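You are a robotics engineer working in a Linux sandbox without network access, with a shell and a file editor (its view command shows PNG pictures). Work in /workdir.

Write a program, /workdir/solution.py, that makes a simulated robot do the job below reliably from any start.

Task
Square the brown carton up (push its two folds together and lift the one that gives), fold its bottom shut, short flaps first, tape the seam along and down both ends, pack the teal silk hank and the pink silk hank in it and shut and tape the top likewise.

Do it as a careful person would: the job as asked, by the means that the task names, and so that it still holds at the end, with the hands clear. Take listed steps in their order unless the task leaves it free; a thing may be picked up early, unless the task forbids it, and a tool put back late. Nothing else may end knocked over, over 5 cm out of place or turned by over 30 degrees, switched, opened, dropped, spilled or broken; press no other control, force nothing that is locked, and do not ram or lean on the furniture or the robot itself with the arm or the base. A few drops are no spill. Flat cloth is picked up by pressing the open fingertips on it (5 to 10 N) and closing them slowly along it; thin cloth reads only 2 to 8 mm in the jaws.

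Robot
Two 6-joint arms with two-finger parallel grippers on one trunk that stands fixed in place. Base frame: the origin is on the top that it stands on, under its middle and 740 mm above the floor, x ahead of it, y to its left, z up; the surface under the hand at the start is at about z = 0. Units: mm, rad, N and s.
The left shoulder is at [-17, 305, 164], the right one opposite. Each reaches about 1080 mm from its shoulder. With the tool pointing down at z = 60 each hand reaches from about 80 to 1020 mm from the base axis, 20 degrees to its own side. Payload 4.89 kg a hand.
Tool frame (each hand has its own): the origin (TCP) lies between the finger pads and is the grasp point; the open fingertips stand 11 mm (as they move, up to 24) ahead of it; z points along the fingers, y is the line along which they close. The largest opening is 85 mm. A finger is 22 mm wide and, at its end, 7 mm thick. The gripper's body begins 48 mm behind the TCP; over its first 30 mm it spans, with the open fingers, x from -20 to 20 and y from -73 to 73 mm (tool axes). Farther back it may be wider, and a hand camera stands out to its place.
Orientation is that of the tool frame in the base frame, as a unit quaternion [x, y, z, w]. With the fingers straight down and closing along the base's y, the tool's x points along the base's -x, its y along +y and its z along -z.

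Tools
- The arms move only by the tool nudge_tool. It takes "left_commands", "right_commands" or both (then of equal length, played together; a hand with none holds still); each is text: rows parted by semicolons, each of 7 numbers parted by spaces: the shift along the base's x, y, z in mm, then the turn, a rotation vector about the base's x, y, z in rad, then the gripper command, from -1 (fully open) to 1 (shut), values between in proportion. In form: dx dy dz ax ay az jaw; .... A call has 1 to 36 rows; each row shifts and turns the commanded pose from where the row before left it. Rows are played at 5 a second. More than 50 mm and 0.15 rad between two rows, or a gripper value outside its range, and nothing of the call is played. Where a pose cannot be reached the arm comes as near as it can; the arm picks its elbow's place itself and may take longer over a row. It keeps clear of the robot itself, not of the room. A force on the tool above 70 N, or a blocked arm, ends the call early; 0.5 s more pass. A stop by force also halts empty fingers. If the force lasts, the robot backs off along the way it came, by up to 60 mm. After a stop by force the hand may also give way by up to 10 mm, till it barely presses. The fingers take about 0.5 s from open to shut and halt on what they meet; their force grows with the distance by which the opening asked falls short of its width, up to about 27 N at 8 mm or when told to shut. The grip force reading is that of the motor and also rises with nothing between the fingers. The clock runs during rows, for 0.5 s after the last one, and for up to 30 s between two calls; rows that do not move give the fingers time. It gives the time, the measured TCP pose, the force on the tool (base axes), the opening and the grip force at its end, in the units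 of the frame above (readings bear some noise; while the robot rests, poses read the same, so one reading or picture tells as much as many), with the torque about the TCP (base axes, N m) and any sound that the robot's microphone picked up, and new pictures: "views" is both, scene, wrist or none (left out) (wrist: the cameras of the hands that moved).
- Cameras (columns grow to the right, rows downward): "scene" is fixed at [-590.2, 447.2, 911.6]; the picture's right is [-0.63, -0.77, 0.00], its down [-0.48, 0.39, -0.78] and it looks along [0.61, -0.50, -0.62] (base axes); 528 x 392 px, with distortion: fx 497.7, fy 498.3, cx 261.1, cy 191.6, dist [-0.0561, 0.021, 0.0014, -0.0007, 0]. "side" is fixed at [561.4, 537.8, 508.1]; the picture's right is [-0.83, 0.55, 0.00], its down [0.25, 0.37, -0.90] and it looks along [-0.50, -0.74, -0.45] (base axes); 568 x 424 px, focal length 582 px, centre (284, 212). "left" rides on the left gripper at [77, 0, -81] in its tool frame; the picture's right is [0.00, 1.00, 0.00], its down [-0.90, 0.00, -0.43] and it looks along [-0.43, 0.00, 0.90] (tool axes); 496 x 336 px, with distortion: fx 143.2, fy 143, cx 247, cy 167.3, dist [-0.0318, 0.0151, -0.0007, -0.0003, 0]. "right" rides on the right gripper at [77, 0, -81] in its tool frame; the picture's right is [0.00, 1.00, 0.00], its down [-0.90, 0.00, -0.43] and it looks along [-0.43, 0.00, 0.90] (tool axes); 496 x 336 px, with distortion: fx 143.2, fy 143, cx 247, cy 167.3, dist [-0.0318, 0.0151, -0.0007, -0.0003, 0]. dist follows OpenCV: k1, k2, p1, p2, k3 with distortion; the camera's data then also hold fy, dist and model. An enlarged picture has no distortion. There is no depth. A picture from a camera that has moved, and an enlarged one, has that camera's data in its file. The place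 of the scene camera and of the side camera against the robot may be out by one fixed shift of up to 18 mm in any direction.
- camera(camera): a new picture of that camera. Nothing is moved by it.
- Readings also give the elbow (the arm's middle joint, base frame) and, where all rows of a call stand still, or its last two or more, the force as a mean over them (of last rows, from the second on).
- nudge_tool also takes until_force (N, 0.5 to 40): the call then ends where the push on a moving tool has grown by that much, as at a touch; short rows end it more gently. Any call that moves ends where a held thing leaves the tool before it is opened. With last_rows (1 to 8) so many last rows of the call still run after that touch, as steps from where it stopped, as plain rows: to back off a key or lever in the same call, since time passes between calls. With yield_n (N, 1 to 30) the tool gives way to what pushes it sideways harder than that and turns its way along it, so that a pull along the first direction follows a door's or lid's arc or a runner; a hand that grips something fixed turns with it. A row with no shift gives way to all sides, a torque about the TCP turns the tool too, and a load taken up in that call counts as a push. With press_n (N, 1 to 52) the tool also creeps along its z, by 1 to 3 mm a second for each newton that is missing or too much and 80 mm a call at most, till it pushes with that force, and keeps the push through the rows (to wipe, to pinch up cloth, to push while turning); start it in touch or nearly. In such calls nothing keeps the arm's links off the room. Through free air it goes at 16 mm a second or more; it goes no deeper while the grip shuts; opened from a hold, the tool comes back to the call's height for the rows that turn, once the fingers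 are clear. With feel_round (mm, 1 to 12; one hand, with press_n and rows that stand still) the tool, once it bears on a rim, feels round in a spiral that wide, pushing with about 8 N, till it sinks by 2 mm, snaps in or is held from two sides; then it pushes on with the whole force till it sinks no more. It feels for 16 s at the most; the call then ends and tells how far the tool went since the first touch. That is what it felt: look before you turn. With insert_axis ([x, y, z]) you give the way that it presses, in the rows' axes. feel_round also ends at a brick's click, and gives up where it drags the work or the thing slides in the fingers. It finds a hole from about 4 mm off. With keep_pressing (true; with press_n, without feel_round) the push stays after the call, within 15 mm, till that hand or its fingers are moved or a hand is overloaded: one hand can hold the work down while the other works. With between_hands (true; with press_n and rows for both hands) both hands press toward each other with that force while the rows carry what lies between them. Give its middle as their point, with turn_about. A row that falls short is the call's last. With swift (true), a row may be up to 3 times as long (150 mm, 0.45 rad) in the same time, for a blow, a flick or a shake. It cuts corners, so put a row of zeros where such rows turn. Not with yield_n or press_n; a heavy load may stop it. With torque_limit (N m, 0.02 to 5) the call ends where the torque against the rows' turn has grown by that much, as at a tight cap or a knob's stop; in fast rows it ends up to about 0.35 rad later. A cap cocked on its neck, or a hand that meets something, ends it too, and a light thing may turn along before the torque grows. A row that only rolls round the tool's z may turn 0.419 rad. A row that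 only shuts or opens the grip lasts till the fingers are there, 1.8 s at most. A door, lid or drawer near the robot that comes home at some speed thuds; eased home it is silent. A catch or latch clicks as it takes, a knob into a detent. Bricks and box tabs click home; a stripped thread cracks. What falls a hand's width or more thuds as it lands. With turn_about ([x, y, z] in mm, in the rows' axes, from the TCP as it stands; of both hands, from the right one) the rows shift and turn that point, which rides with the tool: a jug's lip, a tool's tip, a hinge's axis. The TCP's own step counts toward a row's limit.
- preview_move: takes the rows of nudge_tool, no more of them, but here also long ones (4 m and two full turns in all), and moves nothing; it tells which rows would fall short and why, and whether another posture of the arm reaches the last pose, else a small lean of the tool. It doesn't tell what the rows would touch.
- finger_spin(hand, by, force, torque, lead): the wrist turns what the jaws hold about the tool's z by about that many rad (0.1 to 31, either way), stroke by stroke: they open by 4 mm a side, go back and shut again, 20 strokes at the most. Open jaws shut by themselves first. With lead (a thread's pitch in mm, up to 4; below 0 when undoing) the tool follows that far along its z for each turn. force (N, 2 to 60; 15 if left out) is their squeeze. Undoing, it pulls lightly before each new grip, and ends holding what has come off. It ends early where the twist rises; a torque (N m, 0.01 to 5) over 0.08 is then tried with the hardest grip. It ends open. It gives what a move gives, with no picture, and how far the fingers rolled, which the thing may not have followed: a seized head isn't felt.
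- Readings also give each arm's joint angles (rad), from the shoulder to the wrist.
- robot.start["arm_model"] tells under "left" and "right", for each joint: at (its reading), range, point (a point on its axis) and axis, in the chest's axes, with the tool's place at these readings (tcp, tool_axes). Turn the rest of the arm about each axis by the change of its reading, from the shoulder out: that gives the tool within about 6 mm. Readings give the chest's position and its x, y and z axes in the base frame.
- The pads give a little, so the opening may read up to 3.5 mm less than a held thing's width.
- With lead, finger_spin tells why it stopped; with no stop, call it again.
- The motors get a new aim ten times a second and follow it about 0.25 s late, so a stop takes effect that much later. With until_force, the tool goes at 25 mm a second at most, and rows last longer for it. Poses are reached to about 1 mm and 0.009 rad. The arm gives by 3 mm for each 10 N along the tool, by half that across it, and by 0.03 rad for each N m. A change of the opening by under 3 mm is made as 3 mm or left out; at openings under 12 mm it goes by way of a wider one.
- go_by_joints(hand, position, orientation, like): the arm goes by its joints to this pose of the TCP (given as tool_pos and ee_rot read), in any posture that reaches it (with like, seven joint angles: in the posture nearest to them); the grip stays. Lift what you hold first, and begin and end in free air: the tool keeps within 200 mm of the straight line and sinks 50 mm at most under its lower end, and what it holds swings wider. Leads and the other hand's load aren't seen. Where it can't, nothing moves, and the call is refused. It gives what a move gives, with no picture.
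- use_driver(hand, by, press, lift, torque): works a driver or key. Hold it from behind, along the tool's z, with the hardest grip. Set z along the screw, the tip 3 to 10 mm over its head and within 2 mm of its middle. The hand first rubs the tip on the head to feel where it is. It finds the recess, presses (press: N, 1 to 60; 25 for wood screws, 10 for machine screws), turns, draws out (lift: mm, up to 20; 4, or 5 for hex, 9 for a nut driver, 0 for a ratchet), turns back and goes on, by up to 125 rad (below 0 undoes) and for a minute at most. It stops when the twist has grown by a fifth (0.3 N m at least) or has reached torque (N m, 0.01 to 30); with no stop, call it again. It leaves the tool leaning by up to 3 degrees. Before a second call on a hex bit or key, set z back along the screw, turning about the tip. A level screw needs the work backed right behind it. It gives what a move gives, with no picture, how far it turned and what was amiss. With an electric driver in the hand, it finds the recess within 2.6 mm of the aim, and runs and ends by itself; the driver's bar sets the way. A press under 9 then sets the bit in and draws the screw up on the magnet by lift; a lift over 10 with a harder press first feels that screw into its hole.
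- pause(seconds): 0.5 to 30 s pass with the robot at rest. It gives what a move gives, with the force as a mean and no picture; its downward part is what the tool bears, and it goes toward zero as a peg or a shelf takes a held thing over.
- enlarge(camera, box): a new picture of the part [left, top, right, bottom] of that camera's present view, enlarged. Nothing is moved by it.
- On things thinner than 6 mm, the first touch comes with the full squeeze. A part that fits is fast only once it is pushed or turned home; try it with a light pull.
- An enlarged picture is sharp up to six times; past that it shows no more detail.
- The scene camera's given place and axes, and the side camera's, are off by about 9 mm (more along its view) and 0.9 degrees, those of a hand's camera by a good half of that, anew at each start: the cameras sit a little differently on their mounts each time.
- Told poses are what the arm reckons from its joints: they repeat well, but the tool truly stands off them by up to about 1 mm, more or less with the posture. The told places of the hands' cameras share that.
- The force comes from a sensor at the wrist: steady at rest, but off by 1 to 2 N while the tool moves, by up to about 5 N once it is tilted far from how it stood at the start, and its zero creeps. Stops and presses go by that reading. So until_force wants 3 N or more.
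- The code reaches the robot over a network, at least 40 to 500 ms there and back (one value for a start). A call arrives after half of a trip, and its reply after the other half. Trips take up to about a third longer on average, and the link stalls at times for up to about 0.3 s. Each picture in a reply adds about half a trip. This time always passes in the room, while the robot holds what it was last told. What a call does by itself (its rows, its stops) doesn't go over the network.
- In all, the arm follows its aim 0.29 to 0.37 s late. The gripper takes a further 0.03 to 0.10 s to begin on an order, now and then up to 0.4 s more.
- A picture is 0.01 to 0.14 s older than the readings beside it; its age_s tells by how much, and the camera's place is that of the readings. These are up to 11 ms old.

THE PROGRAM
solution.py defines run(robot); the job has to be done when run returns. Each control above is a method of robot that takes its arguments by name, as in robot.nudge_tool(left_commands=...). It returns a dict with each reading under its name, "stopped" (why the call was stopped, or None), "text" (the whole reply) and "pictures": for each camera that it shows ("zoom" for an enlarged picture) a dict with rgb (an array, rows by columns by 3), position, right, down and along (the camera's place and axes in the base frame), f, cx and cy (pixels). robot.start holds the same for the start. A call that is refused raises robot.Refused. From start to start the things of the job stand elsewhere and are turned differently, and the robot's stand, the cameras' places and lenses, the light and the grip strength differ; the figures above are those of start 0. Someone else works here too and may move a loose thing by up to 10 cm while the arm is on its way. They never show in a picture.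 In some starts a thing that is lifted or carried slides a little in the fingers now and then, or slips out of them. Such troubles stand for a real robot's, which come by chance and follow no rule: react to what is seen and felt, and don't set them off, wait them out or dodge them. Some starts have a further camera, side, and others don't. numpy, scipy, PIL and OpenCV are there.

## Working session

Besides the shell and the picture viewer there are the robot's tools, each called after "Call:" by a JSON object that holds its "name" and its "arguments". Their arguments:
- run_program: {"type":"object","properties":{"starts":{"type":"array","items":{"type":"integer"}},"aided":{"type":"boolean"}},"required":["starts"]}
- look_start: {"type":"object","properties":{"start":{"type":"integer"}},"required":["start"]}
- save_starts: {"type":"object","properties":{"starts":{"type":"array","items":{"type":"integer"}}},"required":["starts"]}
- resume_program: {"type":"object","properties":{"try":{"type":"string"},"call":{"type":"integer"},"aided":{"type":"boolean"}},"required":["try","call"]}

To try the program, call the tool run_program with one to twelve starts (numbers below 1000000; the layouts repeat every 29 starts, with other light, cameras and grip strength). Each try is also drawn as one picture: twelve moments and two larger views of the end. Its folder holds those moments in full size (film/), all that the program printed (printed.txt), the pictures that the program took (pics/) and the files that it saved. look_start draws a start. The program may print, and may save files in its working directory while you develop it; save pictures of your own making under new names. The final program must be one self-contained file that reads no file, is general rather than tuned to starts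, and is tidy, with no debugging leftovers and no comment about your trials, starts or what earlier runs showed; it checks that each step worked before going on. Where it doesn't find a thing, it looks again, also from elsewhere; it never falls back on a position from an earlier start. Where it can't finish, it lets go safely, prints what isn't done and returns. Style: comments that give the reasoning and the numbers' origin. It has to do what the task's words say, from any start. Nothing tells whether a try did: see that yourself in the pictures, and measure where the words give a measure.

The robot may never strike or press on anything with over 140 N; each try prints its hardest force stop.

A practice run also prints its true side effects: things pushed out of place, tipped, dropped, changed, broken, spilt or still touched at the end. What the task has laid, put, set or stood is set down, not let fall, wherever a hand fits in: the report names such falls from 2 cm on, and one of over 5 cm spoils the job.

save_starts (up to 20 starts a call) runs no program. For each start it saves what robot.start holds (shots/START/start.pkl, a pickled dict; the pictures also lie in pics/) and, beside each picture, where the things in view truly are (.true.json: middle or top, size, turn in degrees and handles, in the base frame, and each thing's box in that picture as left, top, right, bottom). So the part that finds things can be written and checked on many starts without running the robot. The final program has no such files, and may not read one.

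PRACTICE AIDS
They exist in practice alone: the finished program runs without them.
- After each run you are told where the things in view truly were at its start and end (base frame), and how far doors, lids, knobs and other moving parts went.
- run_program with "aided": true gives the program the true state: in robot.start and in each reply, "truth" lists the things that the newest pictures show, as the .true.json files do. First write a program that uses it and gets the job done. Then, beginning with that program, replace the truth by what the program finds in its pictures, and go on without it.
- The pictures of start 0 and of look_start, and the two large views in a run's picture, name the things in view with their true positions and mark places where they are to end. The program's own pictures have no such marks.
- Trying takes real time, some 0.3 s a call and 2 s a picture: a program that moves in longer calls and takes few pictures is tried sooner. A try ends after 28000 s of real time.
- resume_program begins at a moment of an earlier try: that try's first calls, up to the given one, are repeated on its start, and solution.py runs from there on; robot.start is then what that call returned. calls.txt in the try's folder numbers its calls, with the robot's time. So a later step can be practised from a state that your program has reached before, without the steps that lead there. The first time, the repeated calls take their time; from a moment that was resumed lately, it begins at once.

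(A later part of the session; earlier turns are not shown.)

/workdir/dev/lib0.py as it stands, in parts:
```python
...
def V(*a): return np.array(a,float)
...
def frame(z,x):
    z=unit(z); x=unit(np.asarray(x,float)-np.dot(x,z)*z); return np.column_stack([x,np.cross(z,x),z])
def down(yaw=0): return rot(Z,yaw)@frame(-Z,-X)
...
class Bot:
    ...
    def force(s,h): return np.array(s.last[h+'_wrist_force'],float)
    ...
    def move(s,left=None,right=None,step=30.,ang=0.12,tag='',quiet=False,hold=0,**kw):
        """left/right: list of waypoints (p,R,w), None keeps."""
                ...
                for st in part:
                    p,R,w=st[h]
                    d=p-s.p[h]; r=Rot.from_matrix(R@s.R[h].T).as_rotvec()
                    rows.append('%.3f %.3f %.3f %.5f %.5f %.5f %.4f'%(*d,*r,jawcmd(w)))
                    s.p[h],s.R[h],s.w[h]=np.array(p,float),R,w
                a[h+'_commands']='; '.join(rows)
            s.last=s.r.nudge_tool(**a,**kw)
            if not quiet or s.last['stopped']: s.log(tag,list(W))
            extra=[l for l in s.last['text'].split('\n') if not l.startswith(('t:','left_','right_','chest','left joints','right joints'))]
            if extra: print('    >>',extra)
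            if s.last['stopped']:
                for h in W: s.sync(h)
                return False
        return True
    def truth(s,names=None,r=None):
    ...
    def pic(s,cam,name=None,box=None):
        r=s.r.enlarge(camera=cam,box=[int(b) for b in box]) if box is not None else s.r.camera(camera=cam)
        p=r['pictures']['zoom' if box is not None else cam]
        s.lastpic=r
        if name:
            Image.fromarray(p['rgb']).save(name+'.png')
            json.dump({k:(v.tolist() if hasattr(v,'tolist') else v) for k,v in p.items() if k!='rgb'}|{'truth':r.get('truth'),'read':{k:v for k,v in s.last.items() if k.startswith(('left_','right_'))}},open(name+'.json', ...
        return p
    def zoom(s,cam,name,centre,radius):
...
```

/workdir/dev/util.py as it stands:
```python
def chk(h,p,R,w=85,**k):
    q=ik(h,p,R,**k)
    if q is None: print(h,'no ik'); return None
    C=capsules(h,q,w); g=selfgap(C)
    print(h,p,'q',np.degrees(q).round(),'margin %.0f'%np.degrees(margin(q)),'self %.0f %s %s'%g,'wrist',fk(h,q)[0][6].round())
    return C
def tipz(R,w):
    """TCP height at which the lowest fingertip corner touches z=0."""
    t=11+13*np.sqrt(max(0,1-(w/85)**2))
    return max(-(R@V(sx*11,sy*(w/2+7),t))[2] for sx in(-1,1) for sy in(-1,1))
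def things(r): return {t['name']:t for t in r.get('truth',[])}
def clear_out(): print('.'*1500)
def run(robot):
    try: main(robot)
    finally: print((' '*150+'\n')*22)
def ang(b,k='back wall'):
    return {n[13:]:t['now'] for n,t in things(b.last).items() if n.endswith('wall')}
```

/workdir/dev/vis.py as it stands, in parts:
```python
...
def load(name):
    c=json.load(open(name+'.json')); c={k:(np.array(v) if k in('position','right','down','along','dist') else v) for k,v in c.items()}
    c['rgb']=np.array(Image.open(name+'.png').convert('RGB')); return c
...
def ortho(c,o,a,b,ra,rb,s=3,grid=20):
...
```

```bash
/workdir/dev/show
```

```text
runs/011_start8
right [ 192.7 -357.2   24.2] q [ -18.  -13.  153.  106.   98. -101.] margin 11 self 42 sh k1 wrist [ 331. -369.  222.]
[12]  | l [217.1  50.5  23.3] e[-0.7  6.4 -0.2] a1.2 F[ 1.9 21.2  4.8] w40.3 | r [ 195.5 -339.8   24.2] e[ 0.7 -6.5  0. ] a1.2 F[ -1.8 -23.3   0.8] w0.0
[14] 4 | r [ 195.3 -339.1   34.8] e[ 0.4 -6.1  0.2] a1.2 F[ -1.2 -21.3   1.2] w0.0
    [ 2.  21.8  5.1] {'left wall': 6.2, 'right wall': 6.2, 'back wall': 173.8}
[15] 10 | r [ 195.3 -337.4   50.4] e[ 0.4 -4.9  0.2] a1.0 F[ -0.7 -17.8   1.9] w0.0
    [ 1.9 20.6  4.1] {'left wall': 12.2, 'right wall': 12.2, 'back wall': 167.8}
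[17] 20 | r [ 196.3 -332.3   75.7] e[ 1.1 -3.8  0.2] a0.7 F[ -0.6 -13.1   2.9] w0.0
    [ 1.4 15.   3.2] {'left wall': 22.4, 'right wall': 22.4, 'back wall': 157.7}
[20] 30 | r [ 196.1 -324.5   97.6] e[ 0.1 -4.2 -1.6] a0.9 F[  0.1 -13.9  -4.7] w0.0
    >> ['the right upper arm leant on something, up to 9 N']
    [-0.1 11.5  3.4] {'left wall': 30.3, 'right wall': 30.3, 'back wall': 149.8}
[22] 40 | r [ 194.7 -316.2  117.1] e[ -2.6 -10.9  -3.5] a2.8 F[ -7.6 -41.9 -10.9] w0.0
    >> ['the right upper arm leant on something, up to 35 N']
    [-1.2 25.8  9.2] {'left wall': 29.2, 'right wall': 29.1, 'back wall': 150.9}
[23] 50 | r [ 192.3 -310.2  125.9] e[ -6.6 -23.3 -13.2] a4.6 F[0.6 0.9 0.6] w0.0 STOP stopped in row 5 (right hand): the force on the tool passed its limit at 80 N (the readings are from after the
    >> ['the right upper arm leant on something, up to 57 N', 'hardest press of base, trunk or arm so far: 34 N', 'stops so far: 1, the hardest at 80 N', 'stopped in row 5 (right hand): the force on the tool passed its limit at 80
    [ 1.  -0.8  0. ] {'left wall': 3.4, 'right wall': 3.4, 'back wall': 176.6}
[26] 60 | r [ 200.3 -265.6  153.1] e[-0.5 -0.  -1. ] a0.3 F[ 0.5 -0.1  0.5] w0.0
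    >> ['hardest press of base, trunk or arm so far: 34 N', 'stops so far: 1, the hardest at 80 N']
    [ 0.7 -0.8  0.5] {'left wall': 3.8, 'back wall': 176.2, 'right wall': 3.8}
[29] 70 | r [ 202.6 -241.9  164.2] e[-0.2  0.1 -0.9] a0.1 F[0.5 0.  0.6] w0.0
    >> ['hardest press of base, trunk or arm so far: 34 N', 'stops so far: 1, the hardest at 80 N']
    [ 0.7 -0.8  0.6] {'left wall': 3.8, 'back wall': 176.2, 'right wall': 3.8}
    T  brown carton: [207.0, -67.0, 2.0] yaw-94.0 tilt0; brown carton inside: [168.0, -64.0, 79.0] yaw-94.0 tiltNone; left wall=4; left top flap=0; left bottom flap=-1; front top flap=0; front bottom flap=1; back wall=176; right w
[30]  | r [ 201.6 -248.3  164.1] e[-0.7 -0.3 -1. ] a0.3 F[0.7 0.7 0.5] w0.0
    >> ['hardest press of base, trunk or arm so far: 34 N', 'stops so far: 1, the hardest at 80 N']
    [ 0.9 -0.8  0.5] {'left wall': 3.8, 'back wall': 176.2, 'right wall': 3.8}
[32]  | r [ 201.6 -254.4  164.2] e[-0.2 -0.5 -0.9] a0.3 F[0.9 0.6 0.6] w0.0
    >> ['hardest press of base, trunk or arm so far: 34 N', 'stops so far: 1, the hardest at 80 N']
    [ 1.  -0.2  0.5] {'left wall': 3.8, 'back wall': 176.2, 'right wall': 3.8}
[33]  | r [ 200.5 -260.3  164.1] e[-0.7 -0.4 -1. ] a0.3 F[0.5 0.7 0.4] w0.0
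    >> ['hardest press of base, trunk or arm so far: 34 N', 'stops so far: 1, the hardest at 80 N']
    [ 0.8 -0.4  0.5] {'left wall': 3.8, 'back wall': 176.2, 'right wall': 3.8}
[35]  | r [ 200.3 -266.4  164.1] e[-0.4 -0.5 -1. ] a0.3 F[0.7 1.1 0.7] w0.0
    >> ['hardest press of base, trunk or arm so far: 34 N', 'stops so far: 1, the hardest at 80 N']
    [ 0.7 -0.7  0.5] {'left wall': 3.8, 'back wall': 176.2, 'right wall': 3.8}
22 34.9 s enlarge
04:13:36
```

View /tmp/m.png

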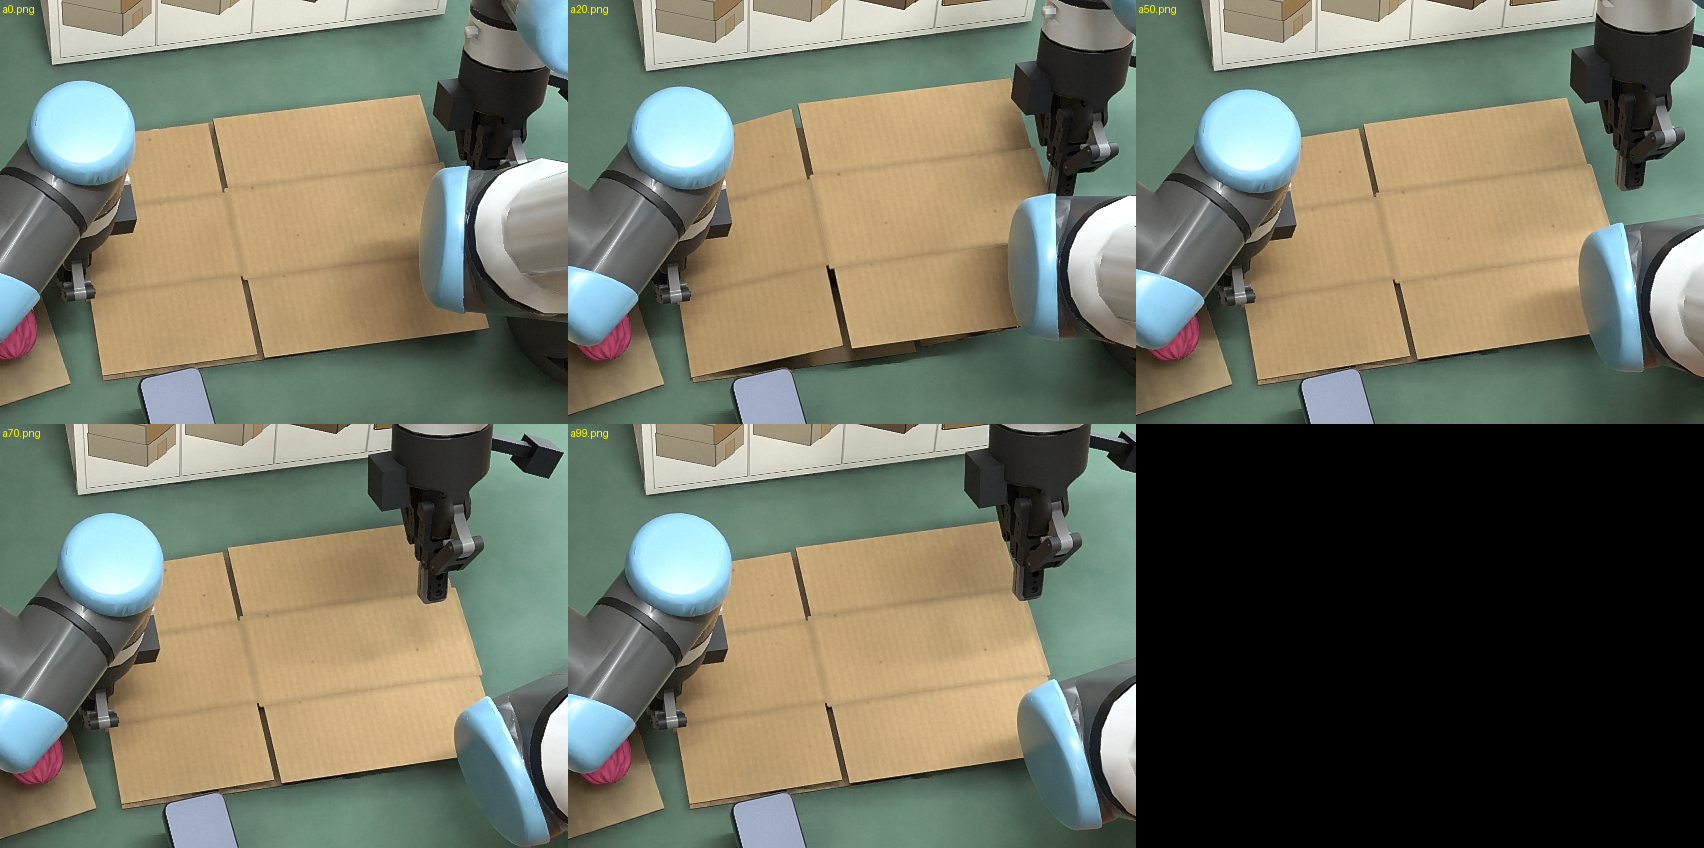

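```bash
cd /workdir/dev && cat > /tmp/a.py <<'E'
import sys; sys.path.insert(0,'/workdir/dev')
from vis import *
import glob
ims=[]
for s,cn in((15,'side'),(21,'side'),(2,'side'),(11,'scene')):
    th={t['name']:t for f in glob.glob(f'/workdir/shots/{s}/pics/*.true.json') for t in json.load(open(f))['things']}
    L=th['carton leaflet']; a=np.radians(L['yaw']); e=np.array([np.cos(a),np.sin(a),0]); t=np.cross([0,0,1],e)
    c=load(f'/workdir/shots/{s}/pics/000_{cn}'); o=np.array(L['centre'])*[1,1,0]
    sg=np.sign((c['position']-o)@e)
    ims.append(ortho(c,o+sg*210*e,t,[0,0,1],(-130,130),(-30,290),1.7,40))
Image.fromarray(np.hstack(ims)).save('/tmp/m.png')
E
python3 /tmp/a.py
```

```text
(no output)
```

View /tmp/m.png

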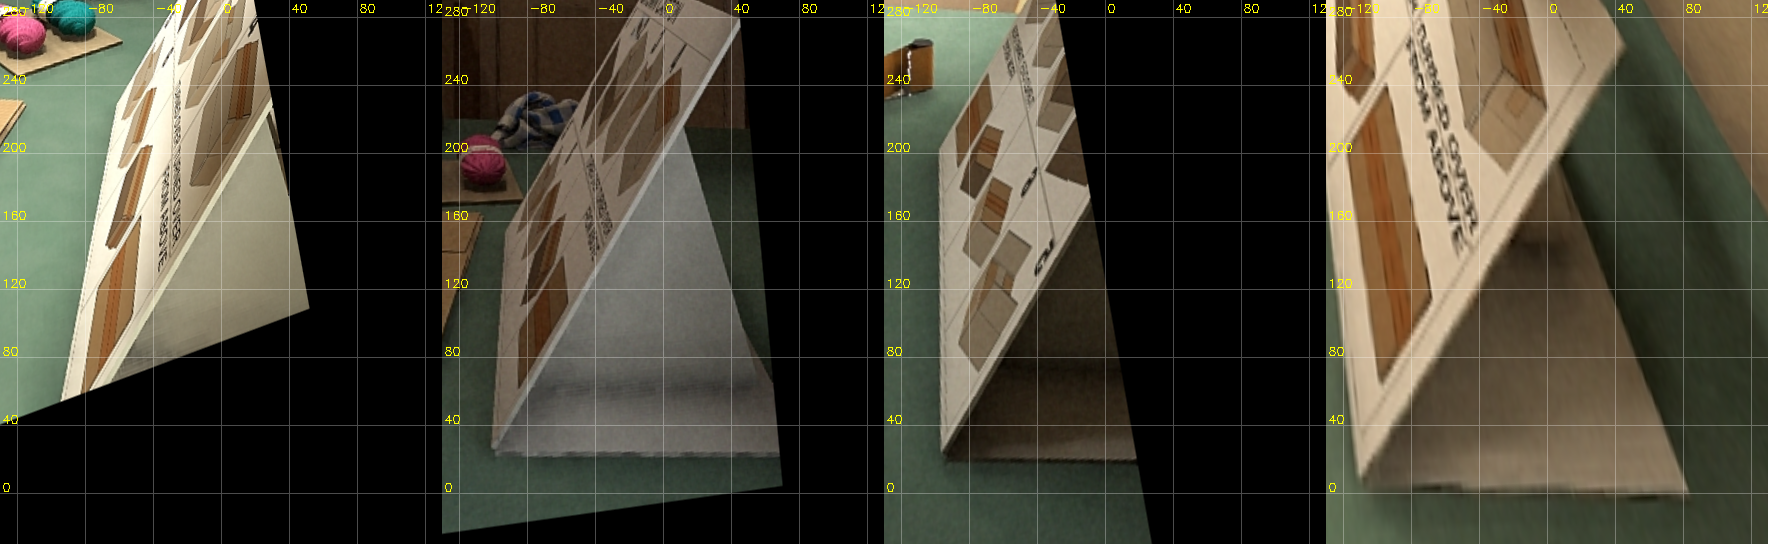

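```bash
cd /workdir/dev && cat >> util.py <<'E'
def axes(yaw):
    a=np.radians(yaw); e=V(np.cos(a),np.sin(a),0); return e,np.cross(Z,e)
def flat(p): return V(p[0],p[1],0)
def leafgrip(c,yaw,s=200):
    e,t=axes(yaw); up=np.sin(np.radians(31.5))*t+np.cos(np.radians(31.5))*Z; n=np.cross(e,up)
    p=flat(c)-94*t+Z*3+up*s+e*197
    return p,frame(-e*np.sin(0.8)-up*np.cos(0.8),n)
E
cat > e.py <<'E'
def main(robot):
    b=Bot(robot); T=things(robot.start); L=T['carton leaflet']
    p,R=leafgrip(L['centre'],L['yaw']); p1,R1=leafgrip(V(570,L['centre'][1]-60,0),-90); p2,R2=leafgrip(V(600,-680,0),-90)
    for a in((p,R),(p1,R1),(p2,R2)): chk('right',*a)
    b.move(left=(flat(b.p['left'])+Z*340,),right=(flat(b.p['right'])+Z*340,),quiet=1)
    pre=p-70*R[:,2]
    b.move(right=[(flat(pre)+Z*340,R,60),(pre,)],left=(V(350,150,340),),quiet=1)
    b.pic('right','a0',[130,80,366,250])
    b.move(right=(p,),step=10)
    b.move(right=(p,R,0),hold=3)
    b.pic('right','a1',[130,80,366,250]); b.pic('side','a2')
    b.move(right=[(p1,R1)],step=12);b.truth(['leaf'])
    b.move(right=[(p2,R2)],step=20);b.truth(['leaf'])
    b.move(right=(p2,R2,50),hold=2);b.move(right=(p2-60*R2[:,2],));b.truth(['leaf'])
    b.pic('side','a3')
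    C=T['brown carton inside']; e,t=axes(C['yaw']); c=flat(C['top'])+39.5*t
    m=c+40*e; R=frame(-Z,-t)
    chk('left',m+Z*30,R)
    b.move(left=[(m+Z*200,R,85),(m+Z*32,)],quiet=1)
    b.move(left=(m+Z*15,),until_force=5,step=2)
    b.move(left=(b.p['left'],),hold=2);b.truth(['inside'])
    b.move(left=(V(430,-160,b.p['left'][2]),down(0)),step=10);b.truth(['inside'])
    b.move(left=(b.p['left']+Z*100,));b.truth(['inside'])
    b.pic('side','a4');b.pic('scene','a5')
E
./mk lib0.py kin.py util.py e.py
```

```text
(no output)
```

Call:
{"name": "run_program", "arguments": {"starts": [8], "aided": true}}

```text
start 8: the program ran to its end; ended at 36 s after 19 calls; force stops 0; side effects: none; picture: runs/012_start8/film.png
truly, at the start (base frame, mm): teal silk hank middle [187.0, 208.0, 27.0], turned 5.0 degrees; brown carton inside top [168.0, -72.0, 79.0], turned -95.0 degrees; pink silk hank middle [195.0, 123.0, 27.0], turned 5.0 degrees; carton leaflet middle [504.0, -201.0, 133.0], turned -94.0 degrees; blue towel middle [290.0, 366.0, 26.0], its own corners [[234.0, 280.0, 9.0], [267.0, 335.0, 1.0], [325.0, 450.0, 1.0], [230.0, 330.0, 14.0]], 16% lying open; brown carton left top flap middle [290.0, -47.0, 8.0], turned to 0.0 degrees (shut 90.0, open 0.0); brown carton front top flap middle [291.0, -82.0, 2.0], turned to 0.0 degrees (shut 90.0, open 0.0); brown carton back top flap middle [278.0, -232.0, 11.0], turned to 0.0 degrees (shut 90.0, open 0.0)
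truly, at the end (base frame, mm): teal silk hank middle [187.0, 208.0, 27.0], turned 5.0 degrees; brown carton inside top [262.0, -98.0, 79.0], turned -89.0 degrees; pink silk hank middle [195.0, 123.0, 27.0], turned 5.0 degrees; carton leaflet middle [532.0, -172.0, 133.0], turned -90.0 degrees; brown carton front top flap middle [385.0, -97.0, 2.0], turned to 0.1 degrees (shut 90.0, open 0.0); brown carton back top flap middle [386.0, -246.0, 11.0], turned to 0.5 degrees (shut 90.0, open 0.0); brown carton left top flap middle [381.0, -62.0, 8.0], turned to 0.0 degrees (shut 90.0, open 0.0); brown carton right top flap middle [383.0, -282.0, 4.0], turned to -0.1 degrees (shut 90.0, open 0.0); brown carton back wall middle [303.0, -247.0, 11.0], turned to 178.0 degrees (shut 90.0, open 0.0); brown carton left wall middle [301.0, -62.0, 8.0], turned to 2.0 degrees (shut 90.0, open 0.0); brown carton right wall middle [303.0, -283.0, 4.0], turned to 2.0 degrees (shut 90.0, open 0.0); brown carton front bottom flap middle [217.0, -98.0, 2.0], turned to 0.0 degrees (shut 90.0, open 0.0); brown carton back bottom flap middle [219.0, -248.0, 11.0], turned to 0.0 degrees (shut 90.0, open 0.0); brown carton left bottom flap middle [221.0, -63.0, 8.0], turned to 0.0 degrees (shut 90.0, open 0.0); brown carton right bottom flap middle [223.0, -283.0, 4.0], turned to -0.0 degrees (shut 90.0, open 0.0); order board middle [191.0, 165.0, 3.0], turned -85.0 degrees
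truly, parts that move: brown carton left top flap turns from 90 (shut) to 0 (open) degrees: 0 at the start, 0 to 0 on the way, 0 at the end; brown carton front top flap turns from 90 (shut) to 0 (open) degrees: 0 at the start, 0 to 0.1 on the way, 0.1 at the end; brown carton back top flap turns from 90 (shut) to 0 (open) degrees: 0 at the start, 0 to 0.5 on the way, 0.5 at the end; brown carton right top flap turns from 90 (shut) to 0 (open) degrees: -0 at the start, -0.1 to -0 on the way, -0.1 at the end; brown carton left wall turns from 90 (shut) to 0 (open) degrees: 2 at the start, 2 to 2 on the way, 2 at the end; brown carton right wall turns from 90 (shut) to 0 (open) degrees: 2 at the start, 2 to 2 on the way, 2 at the end; brown carton left bottom flap turns from 90 (shut) to 0 (open) degrees: 0 at the start, 0 to 0 on the way, 0 at the end; brown carton back wall turns from 90 (shut) to 0 (open) degrees: 178 at the start, 178 to 178 on the way, 178 at the end
```

```bash
/workdir/dev/show
```

```text
runs/012_start8
right [ 500.7 -398.3  173.5] q [-31.  15. 103.  70.  62. -26.] margin 61 self 73 fo w2 wrist [ 577. -578.  317.]
right [ 580.5 -458.   173.5] q [-31.  28.  84.  63.  65. -29.] margin 80 self 74 fo w2 wrist [ 669. -632.  317.]
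right no ik
[8]  | r [ 501.1 -398.3  173.7] e[ 0.4 -0.   0.2] a0.2 F[0.1 0.8 1.5] w59.5
[10]  | r [ 501.1 -398.3  173.7] e[ 0.4 -0.   0.2] a0.2 F[0.1 1.6 1. ] w0.0
[13]  | r [ 581.5 -457.2  173.5] e[ 1.   0.8 -0. ] a0.3 F[-0.1  2.   0.7] w0.0
    T  carton leaflet: [517.0, -170.0, 133.0] yaw-90.0 tilt0;
[18]  | r [ 607.3 -817.7  173.4] e[-3.2 59.3 -0.1] a0.4 F[0.1 1.9 1. ] w0.0
    >> ['right hand out of reach, approached as far as the arm can: row 20 (row 20: joint 3 at its end (1 is at the shoulder); short by 20.0 mm and 0.0 rad)']
    T  carton leaflet: [517.0, -170.0, 133.0] yaw-90.0 tilt0;
[19]  | r [ 607.3 -817.6  173.2] e[-3.2 59.4 -0.3] a0.5 F[0. 2. 1.] w49.6
[20]  | r [ 607.4 -817.7  174.1] e[-24.9 102.3 -35.1] a0.5 F[0.1 1.7 0.9] w49.6
    >> ['right hand out of reach, approached as far as the arm can: row 1 (row 1: joint 3 at its end (1 is at the shoulder); short by 29.0 mm and 0.0 rad)']
    T  carton leaflet: [517.0, -170.0, 133.0] yaw-90.0 tilt0;
left [ 203.9 -115.3   30. ] q [ 61.  23. 113. 136.  90.  56.] margin 51 self 80 fo w2 wrist [ 204. -115.  272.]
[27]  | l [ 203.3 -116.    22.9] e[-0.6 -0.7  7.9] a0.6 F[-0.3 -1.6  1.5] w85.1 STOP stopped in row 8 (left hand): the force on the tool changed by as much as was asked; the commanded pose now li
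    >> ["stopped in row 8 (left hand): the force on the tool changed by as much as was asked; the commanded pose now lies on the row's line, as far along as the tool got"]
[28]  | l [ 203.1 -115.1   23.1] e[-0.2  0.9  0.2] a0.3 F[-0.5  0.   1.8] w85.1
    T  brown carton inside: [168.0, -72.0, 79.0] yaw-95.0 tiltNone;
[34]  | l [ 428.7 -158.3   23.2] e[-1.3  1.7  0.3] a0.4 F[-1.8  1.   2. ] w85.1
    T  brown carton inside: [262.0, -98.0, 79.0] yaw-89.0 tiltNone;
[35]  | l [ 428.2 -158.5  122.5] e[-1.8  1.5 -0.4] a0.4 F[-0.3  0.2  0. ] w85.1
    T  brown carton inside: [262.0, -98.0, 79.0] yaw-89.0 tiltNone;
19 35.6 s camera
04:15:17
```

View /tmp/m.png

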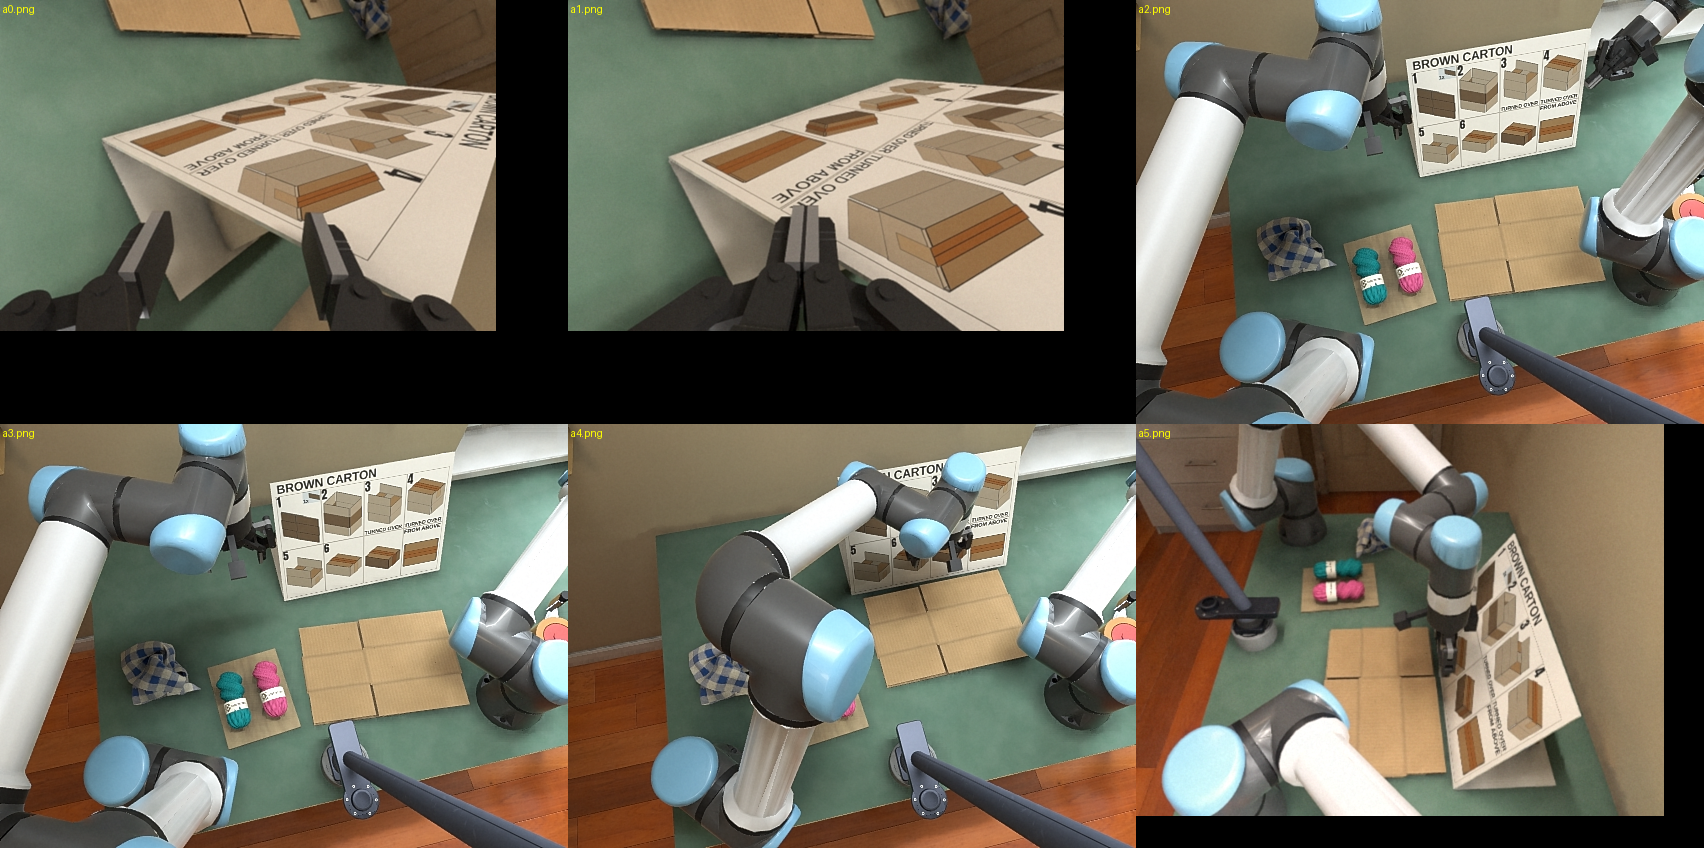

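```bash
cd /workdir/dev && python3 - <<'E'
s=open('util.py').read()
s=s[:s.index('def leafgrip')]+'''def leafgrip(c,yaw):
    e,t=axes(yaw); up=np.sin(np.radians(31.5))*t+np.cos(np.radians(31.5))*Z
    p=flat(c)-94*t+Z*3+up*(308-10)-e*50
    return p,frame(-e*np.sin(0.6)-up*np.cos(0.6),-e)
'''
open('util.py','w').write(s)
s=open('lib0.py').read()
s=s.replace("'left joints',","'stopped in','hardest','stops so','left joints',")
open('lib0.py','w').write(s)
E
cat > e.py <<'E'
def main(robot):
    b=Bot(robot); T=things(robot.start); L=T['carton leaflet']
    p,R=leafgrip(L['centre'],L['yaw']); p1,R1=leafgrip(V(570,L['centre'][1]-60,0),-100); p2,R2=leafgrip(V(590,-680,0),-102)
    for a in((p,R),(p1,R1),(p2,R2)): chk('right',*a)
    b.move(left=(flat(b.p['left'])+Z*340,),right=(flat(b.p['right'])+Z*340,),quiet=1)
    pre=p-60*R[:,2]
    b.move(right=[(flat(pre)+Z*340,R,60),(pre,)],left=(V(350,250,340),),quiet=1)
    b.move(right=(p,),step=10)
    b.move(right=(p,R,0),hold=3)
    b.pic('side','a2')
    b.move(right=[(p1,R1)],step=12);b.truth(['leaf'])
    b.move(right=[(p2,R2)],step=20);b.truth(['leaf'])
    b.move(right=(p2,R2,50),hold=2);b.move(right=(p2-60*R2[:,2],));b.truth(['leaf'])
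    C=T['brown carton inside']; e,t=axes(C['yaw']); c=flat(C['top'])+39.5*t
    m=c+50*e; R=frame(-Z,-t)
    b.move(left=[(m+Z*200,R,85),(m+Z*32,)],quiet=1)
    b.move(left=(m+Z*15,),until_force=5,step=2)
    b.move(left=(b.p['left']-Z*2,),hold=2);b.truth(['inside'])
    b.move(left=(V(430,-160,b.p['left'][2]),down(0)),step=15);b.truth(['inside'])
    b.move(left=(b.p['left']+Z*100,));C=b.truth(['inside'])['brown carton inside']
    e,t=axes(C['yaw']); c=flat(C['top'])+39.5*t
    A=c-110*e; C=c+260*e
    RL=frame(-Z,-e); RR=frame(-Z,e)
    pl=A-e*22+Z*(tipz(RL,40)+1); pr=C+e*22+Z*(tipz(RR,40)+0.5)
    b.move(left=(flat(pl)+Z*150,RL,40),right=(V(430,-550,330),RR,40),quiet=1)
    b.move(left=(pl+Z*10,),right=[(pr+Z*150,),(pr+Z*10,)],quiet=1)
    b.move(left=(pl,),right=(pr,),step=4,quiet=1)
    b.zoom('side','a3',c+75*e+Z*50,250)
    b.move(left=(pl+e*12,),right=(pr-e*24,),step=3)
    p0=b.p['right'].copy()
    def arc(d): r=np.radians(d); return p0+150*(np.cos(r)-1)*e+150*np.sin(r)*Z+e*np.interp(d,[5,30],[0,7])
    for d in (10,20,30,40,50,60,70):
        b.move(right=(arc(d),),step=6,hold=2,tag=str(d)); print('   ',b.force('left'),ang(b))
        if d in (50,70): b.zoom('side','a%d'%d,c+50*e+Z*70,200)
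    for d in (60,50,40,30,20):
        b.move(right=(arc(d)+e*3,),step=6,hold=2,tag=str(d)); print('   ',b.force('left'),ang(b))
    b.zoom('side','a99',c+50*e+Z*70,200)
E
./mk lib0.py kin.py util.py e.py
```

```text
(no output)
```

Call:
{"name": "run_program", "arguments": {"starts": [8], "aided": true}}

```text
start 8: the program ran to its end; ended at 61 s after 34 calls; force stops 0; side effects: post leaflet is still touched; picture: runs/013_start8/film.png
truly, at the start (base frame, mm): teal silk hank middle [187.0, 208.0, 27.0], turned 5.0 degrees; brown carton inside top [168.0, -72.0, 79.0], turned -95.0 degrees; pink silk hank middle [195.0, 123.0, 27.0], turned 5.0 degrees; carton leaflet middle [504.0, -201.0, 133.0], turned -94.0 degrees; blue towel middle [290.0, 366.0, 26.0], its own corners [[234.0, 280.0, 9.0], [267.0, 335.0, 1.0], [325.0, 450.0, 1.0], [230.0, 330.0, 14.0]], 16% lying open; brown carton left top flap middle [290.0, -47.0, 8.0], turned to 0.0 degrees (shut 90.0, open 0.0); brown carton front top flap middle [291.0, -82.0, 2.0], turned to 0.0 degrees (shut 90.0, open 0.0); brown carton back top flap middle [278.0, -232.0, 11.0], turned to 0.0 degrees (shut 90.0, open 0.0)
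truly, at the end (base frame, mm): brown carton middle [404.0, -102.0, 2.0], turned -119.0 degrees; teal silk hank middle [187.0, 208.0, 27.0], turned 5.0 degrees; brown carton inside top [369.0, -83.0, 79.0], turned -119.0 degrees; pink silk hank middle [195.0, 123.0, 27.0], turned 5.0 degrees; brown carton left wall middle [421.0, -71.0, 8.0], turned to 2.0 degrees (shut 90.0, open 0.0); brown carton left top flap middle [491.0, -110.0, 8.0], turned to 0.0 degrees (shut 90.0, open 0.0); brown carton left bottom flap middle [351.0, -32.0, 8.0], turned to 0.0 degrees (shut 90.0, open 0.0); brown carton front top flap middle [477.0, -143.0, 2.0], turned to 0.1 degrees (shut 90.0, open 0.0); brown carton front bottom flap middle [331.0, -61.0, 2.0], turned to 0.1 degrees (shut 90.0, open 0.0); brown carton back wall middle [331.0, -233.0, 11.0], turned to 178.0 degrees (shut 90.0, open 0.0); brown carton back top flap middle [404.0, -274.0, 12.0], turned to -1.0 degrees (shut 90.0, open 0.0); brown carton back bottom flap middle [257.0, -192.0, 11.0], turned to 0.0 degrees (shut 90.0, open 0.0); carton leaflet middle [521.0, -342.0, 133.0], turned -119.0 degrees; order board middle [191.0, 165.0, 3.0], turned -85.0 degrees; red tape gun middle [126.0, -575.0, 29.0], turned -4.0 degrees; blue towel middle [290.0, 366.0, 26.0], its own corners [[234.0, 280.0, 9.0], [267.0, 335.0, 1.0], [325.0, 450.0, 1.0], [230.0, 330.0, 14.0]], 16% lying open
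truly, parts that move: brown carton left top flap turns from 90 (shut) to 0 (open) degrees: 0 at the start, 0 to 0 on the way, 0 at the end; brown carton front top flap turns from 90 (shut) to 0 (open) degrees: 0 at the start, 0 to 0.1 on the way, 0.1 at the end; brown carton back top flap turns from 90 (shut) to 0 (open) degrees: 0 at the start, -1 to 0 on the way, -1 at the end; brown carton right top flap turns from 90 (shut) to 0 (open) degrees: -0 at the start, -0 to -0 on the way, -0 at the end; brown carton left wall turns from 90 (shut) to 0 (open) degrees: 2 at the start, 2 to 2 on the way, 2 at the end; brown carton front bottom flap turns from 90 (shut) to 0 (open) degrees: 0 at the start, 0 to 0.1 on the way, 0.1 at the end; brown carton back wall turns from 90 (shut) to 0 (open) degrees: 178 at the start, 178 to 178 on the way, 178 at the end; brown carton left bottom flap turns from 90 (shut) to 0 (open) degrees: 0 at the start, 0 to 0 on the way, 0 at the end
```

```bash
/workdir/dev/show
```

```text
runs/013_start8
right [ 569.  -155.4  257.1] q [-1. 18. 85. 74. 54. 93.] margin 79 self 71 fo w2 wrist [ 664. -299.  427.]
right [ 639.4 -222.5  257.1] q [-8. 24. 77. 71. 55. 92.] margin 75 self 72 fo w2 wrist [ 718. -375.  427.]
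right [ 660.8 -643.9  257.1] q [-39.  44.  42.  44.  72.  66.] margin 40 self 76 fo w2 wrist [ 734. -799.  427.]
[8]  | r [ 569.3 -154.6  257.6] e[0.3 0.8 0.5] a0.1 F[0.2 1.2 1. ] w62.1
[9]  | r [ 569.3 -154.8  259. ] e[0.3 0.6 1.9] a0.2 F[-1.8  1.1  5.2] w2.9
[12]  | r [ 621.  -204.2  258.3] e[-18.4  18.3   1.2] a1.6 F[-1.5  1.3  1.2] w3.2 STOP stopped in row 9 (right hand): the arm was blocked; the commanded pose is now the measured one
    >> ['the right wrist leant on something, up to 50 N']
    T  carton leaflet: [561.0, -247.0, 133.0] yaw-99.0 tilt0;
[13]  | r [ 623.  -233.7  257.7] e[-37.8 410.2   0.6] a3.4 F[-1.   2.   1.1] w2.9 STOP stopped in row 4 (right hand): the arm was blocked; the commanded pose is now the measured one
    >> ['the right wrist leant on something, up to 41 N']
    T  carton leaflet: [564.0, -276.0, 133.0] yaw-99.0 tilt0;
[15]  | r [ 606.6 -253.3  260. ] e[-54.2 390.6   2.9] a3.7 F[0.9 1.8 0.6] w11.2 STOP stopped in row 3 (right hand): the arm was blocked (hand on something outside); the commanded pose is now the 
    >> ['the right wrist leant on something, up to 83 N']
[17]  | r [ 620.9 -345.1  270.3] e[-58.1 337.3 -29. ] a0.5 F[-0.4  1.5  0.5] w49.9 STOP stopped in row 5 (right hand): the arm was blocked; the commanded pose is now the measured one
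    >> ['the right wrist leant on something, up to 84 N']
    T  carton leaflet: [554.0, -281.0, 133.0] yaw-98.0 tilt0;
[24]  | l [ 202.6 -125.6   22.8] e[-0.4 -0.3  7.8] a0.2 F[0.9 0.8 1.9] w85.1 STOP stopped in row 8 (left hand): the force on the tool changed by as much as was asked; the commanded pose now li
[25]  | l [ 202.6 -126.1   22.7] e[ 0.  -0.5  1.9] a0.4 F[-0.3  0.7  3.7] w85.8
    T  brown carton inside: [168.0, -72.0, 79.0] yaw-95.0 tiltNone;
[29]  | l [ 429.9 -158.8   22.2] e[-0.1  1.2  1.4] a0.3 F[-3.8  0.2  6.4] w86.1
    T  brown carton inside: [373.0, -94.0, 79.0] yaw-101.0 tiltNone;
[30]  | l [ 429.6 -158.5  120.7] e[-0.4  1.5 -0.1] a0.4 F[-0.3 -0.3 -0.1] w85.1
    T  brown carton inside: [373.0, -94.0, 79.0] yaw-101.0 tiltNone;
    >> ['right hand out of reach, approached as far as the arm can: row 16 (row 16: joint 6 at its end (1 is at the shoulder); short by 3.0 mm and 0.07 rad)']
    >> ['right hand out of reach, approached as far as the arm can: row 1 (row 1: joint 6 at its end (1 is at the shoulder); short by 10.0 mm and 0.017 rad)']
[39]  | l [433.7 -49.7 115. ] e[ -1.  -66.   91.5] a38.7 F[-0.1  0.4  0.3] w40.6 | r [ 500.4 -451.4  284.4] e[137.9 -96.6 261.4] a71.7 F[-0.3  0.2  0.3] w40.0
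    >> ['right hand out of reach, approached as far as the arm can: row 4 (row 4: joint 6 at its end (1 is at the shoulder); short by 5.0 mm and 0.017 rad)']
[41] 10 | r [ 500.1 -450.4  310.7] e[137.4 -96.5 261.7] a71.7 F[-0.4  0.7 -0.2] w40.0
    [ 0.2 -0.1  0.6] {'left wall': 2.0, 'back wall': 178.0, 'right wall': 2.0}
[43] 20 | r [ 499.9 -447.7  336.2] e[136.4 -97.7 261.9] a72.3 F[ 0.   0.8 -0.2] w40.0
    [0.5 0.3 0.6] {'left wall': 2.0, 'back wall': 178.0, 'right wall': 2.0}
[44] 30 | r [ 500.  -445.4  345.5] e[ 135.  -103.5  247.5] a72.3 F[-0.3  0.6 -0.3] w40.0
    >> ['right hand out of reach, approached as far as the arm can: row 3 (row 3: joint 6 at its end (1 is at the shoulder); short by 6.0 mm and 0.017 rad)']
    [0.2 0.4 0.5] {'left wall': 2.0, 'back wall': 178.0, 'right wall': 2.0}
[46] 40 | r [ 500.3 -438.2  358.2] e[ 132.4 -111.   238.8] a72.9 F[-0.4  0.6 -0.3] w40.0
    >> ['right hand out of reach, approached as far as the arm can: row 4 (row 4: joint 6 at its end (1 is at the shoulder); short by 7.0 mm and 0.017 rad)']
    [-0.2  0.2  0.5] {'left wall': 2.0, 'back wall': 178.0, 'right wall': 2.0}
[47] 50 | r [ 501.2 -433.   365.6] e[ 129.8 -123.9  227.7] a73.4 F[-0.3  0.8 -0.2] w40.0
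    >> ['right hand out of reach, approached as far as the arm can: row 3 (row 3: joint 6 at its end (1 is at the shoulder); short by 7.0 mm and 0.017 rad)']
    [0.5 0.2 0.3] {'left wall': 2.0, 'back wall': 178.0, 'right wall': 2.0}
[49] 60 | r [ 501.5 -426.7  371.7] e[ 126.  -138.7  218.8] a74.3 F[-0.3  0.6 -0.2] w40.0
    >> ['right hand out of reach, approached as far as the arm can: row 3 (row 3: joint 6 at its end (1 is at the shoulder); short by 7.0 mm and 0.017 rad)']
    [0.1 0.6 0.3] {'left wall': 2.0, 'back wall': 178.0, 'right wall': 2.0}
[50] 70 | r [ 501.8 -423.2  373.8] e[ 121.8 -158.4  209.9] a74.3 F[-0.5  0.6 -0.1] w40.0
    >> ['right hand out of reach, approached as far as the arm can: row 2 (row 2: joint 6 at its end (1 is at the shoulder); short by 6.0 mm and 0.0 rad)']
    [0.  0.1 0.7] {'left wall': 2.0, 'back wall': 178.0, 'right wall': 2.0}
[52] 60 | r [ 495.7 -448.6  363.5] e[ 120.8 -157.6  210.6] a74.3 F[-0.4  1.4  0.5] w40.0
    [0.1 0.1 0.4] {'left wall': 2.0, 'back wall': 178.0, 'right wall': 2.0}
[54] 50 | r [ 492.1 -470.1  348.5] e[ 121.2 -158.1  210.6] a74.3 F[0.  1.1 0. ] w40.0
    [0.  0.2 0.7] {'left wall': 2.0, 'back wall': 178.0, 'right wall': 2.0}
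[56] 40 | r [ 488.6 -487.8  329.8] e[ 121.3 -157.6  210.4] a74.3 F[-0.5  1.   0.4] w40.0
    [0.  0.6 0.2] {'left wall': 2.0, 'back wall': 178.0, 'right wall': 2.0}
[59] 30 | r [ 486.2 -502.4  307.9] e[ 121.7 -157.5  209.9] a74.3 F[-0.1  1.3  0.5] w40.0
    [-0.1  0.1  0.4] {'left wall': 2.0, 'back wall': 178.0, 'right wall': 2.0}
[61] 20 | r [ 483.9 -511.3  285.6] e[ 121.  -158.3  211.3] a74.3 F[-1.8  0.2  4.7] w42.9
    [0.1 0.3 0.6] {'left wall': 2.0, 'back wall': 178.0, 'right wall': 2.0}
34 61.4 s enlarge
04:16:43
```

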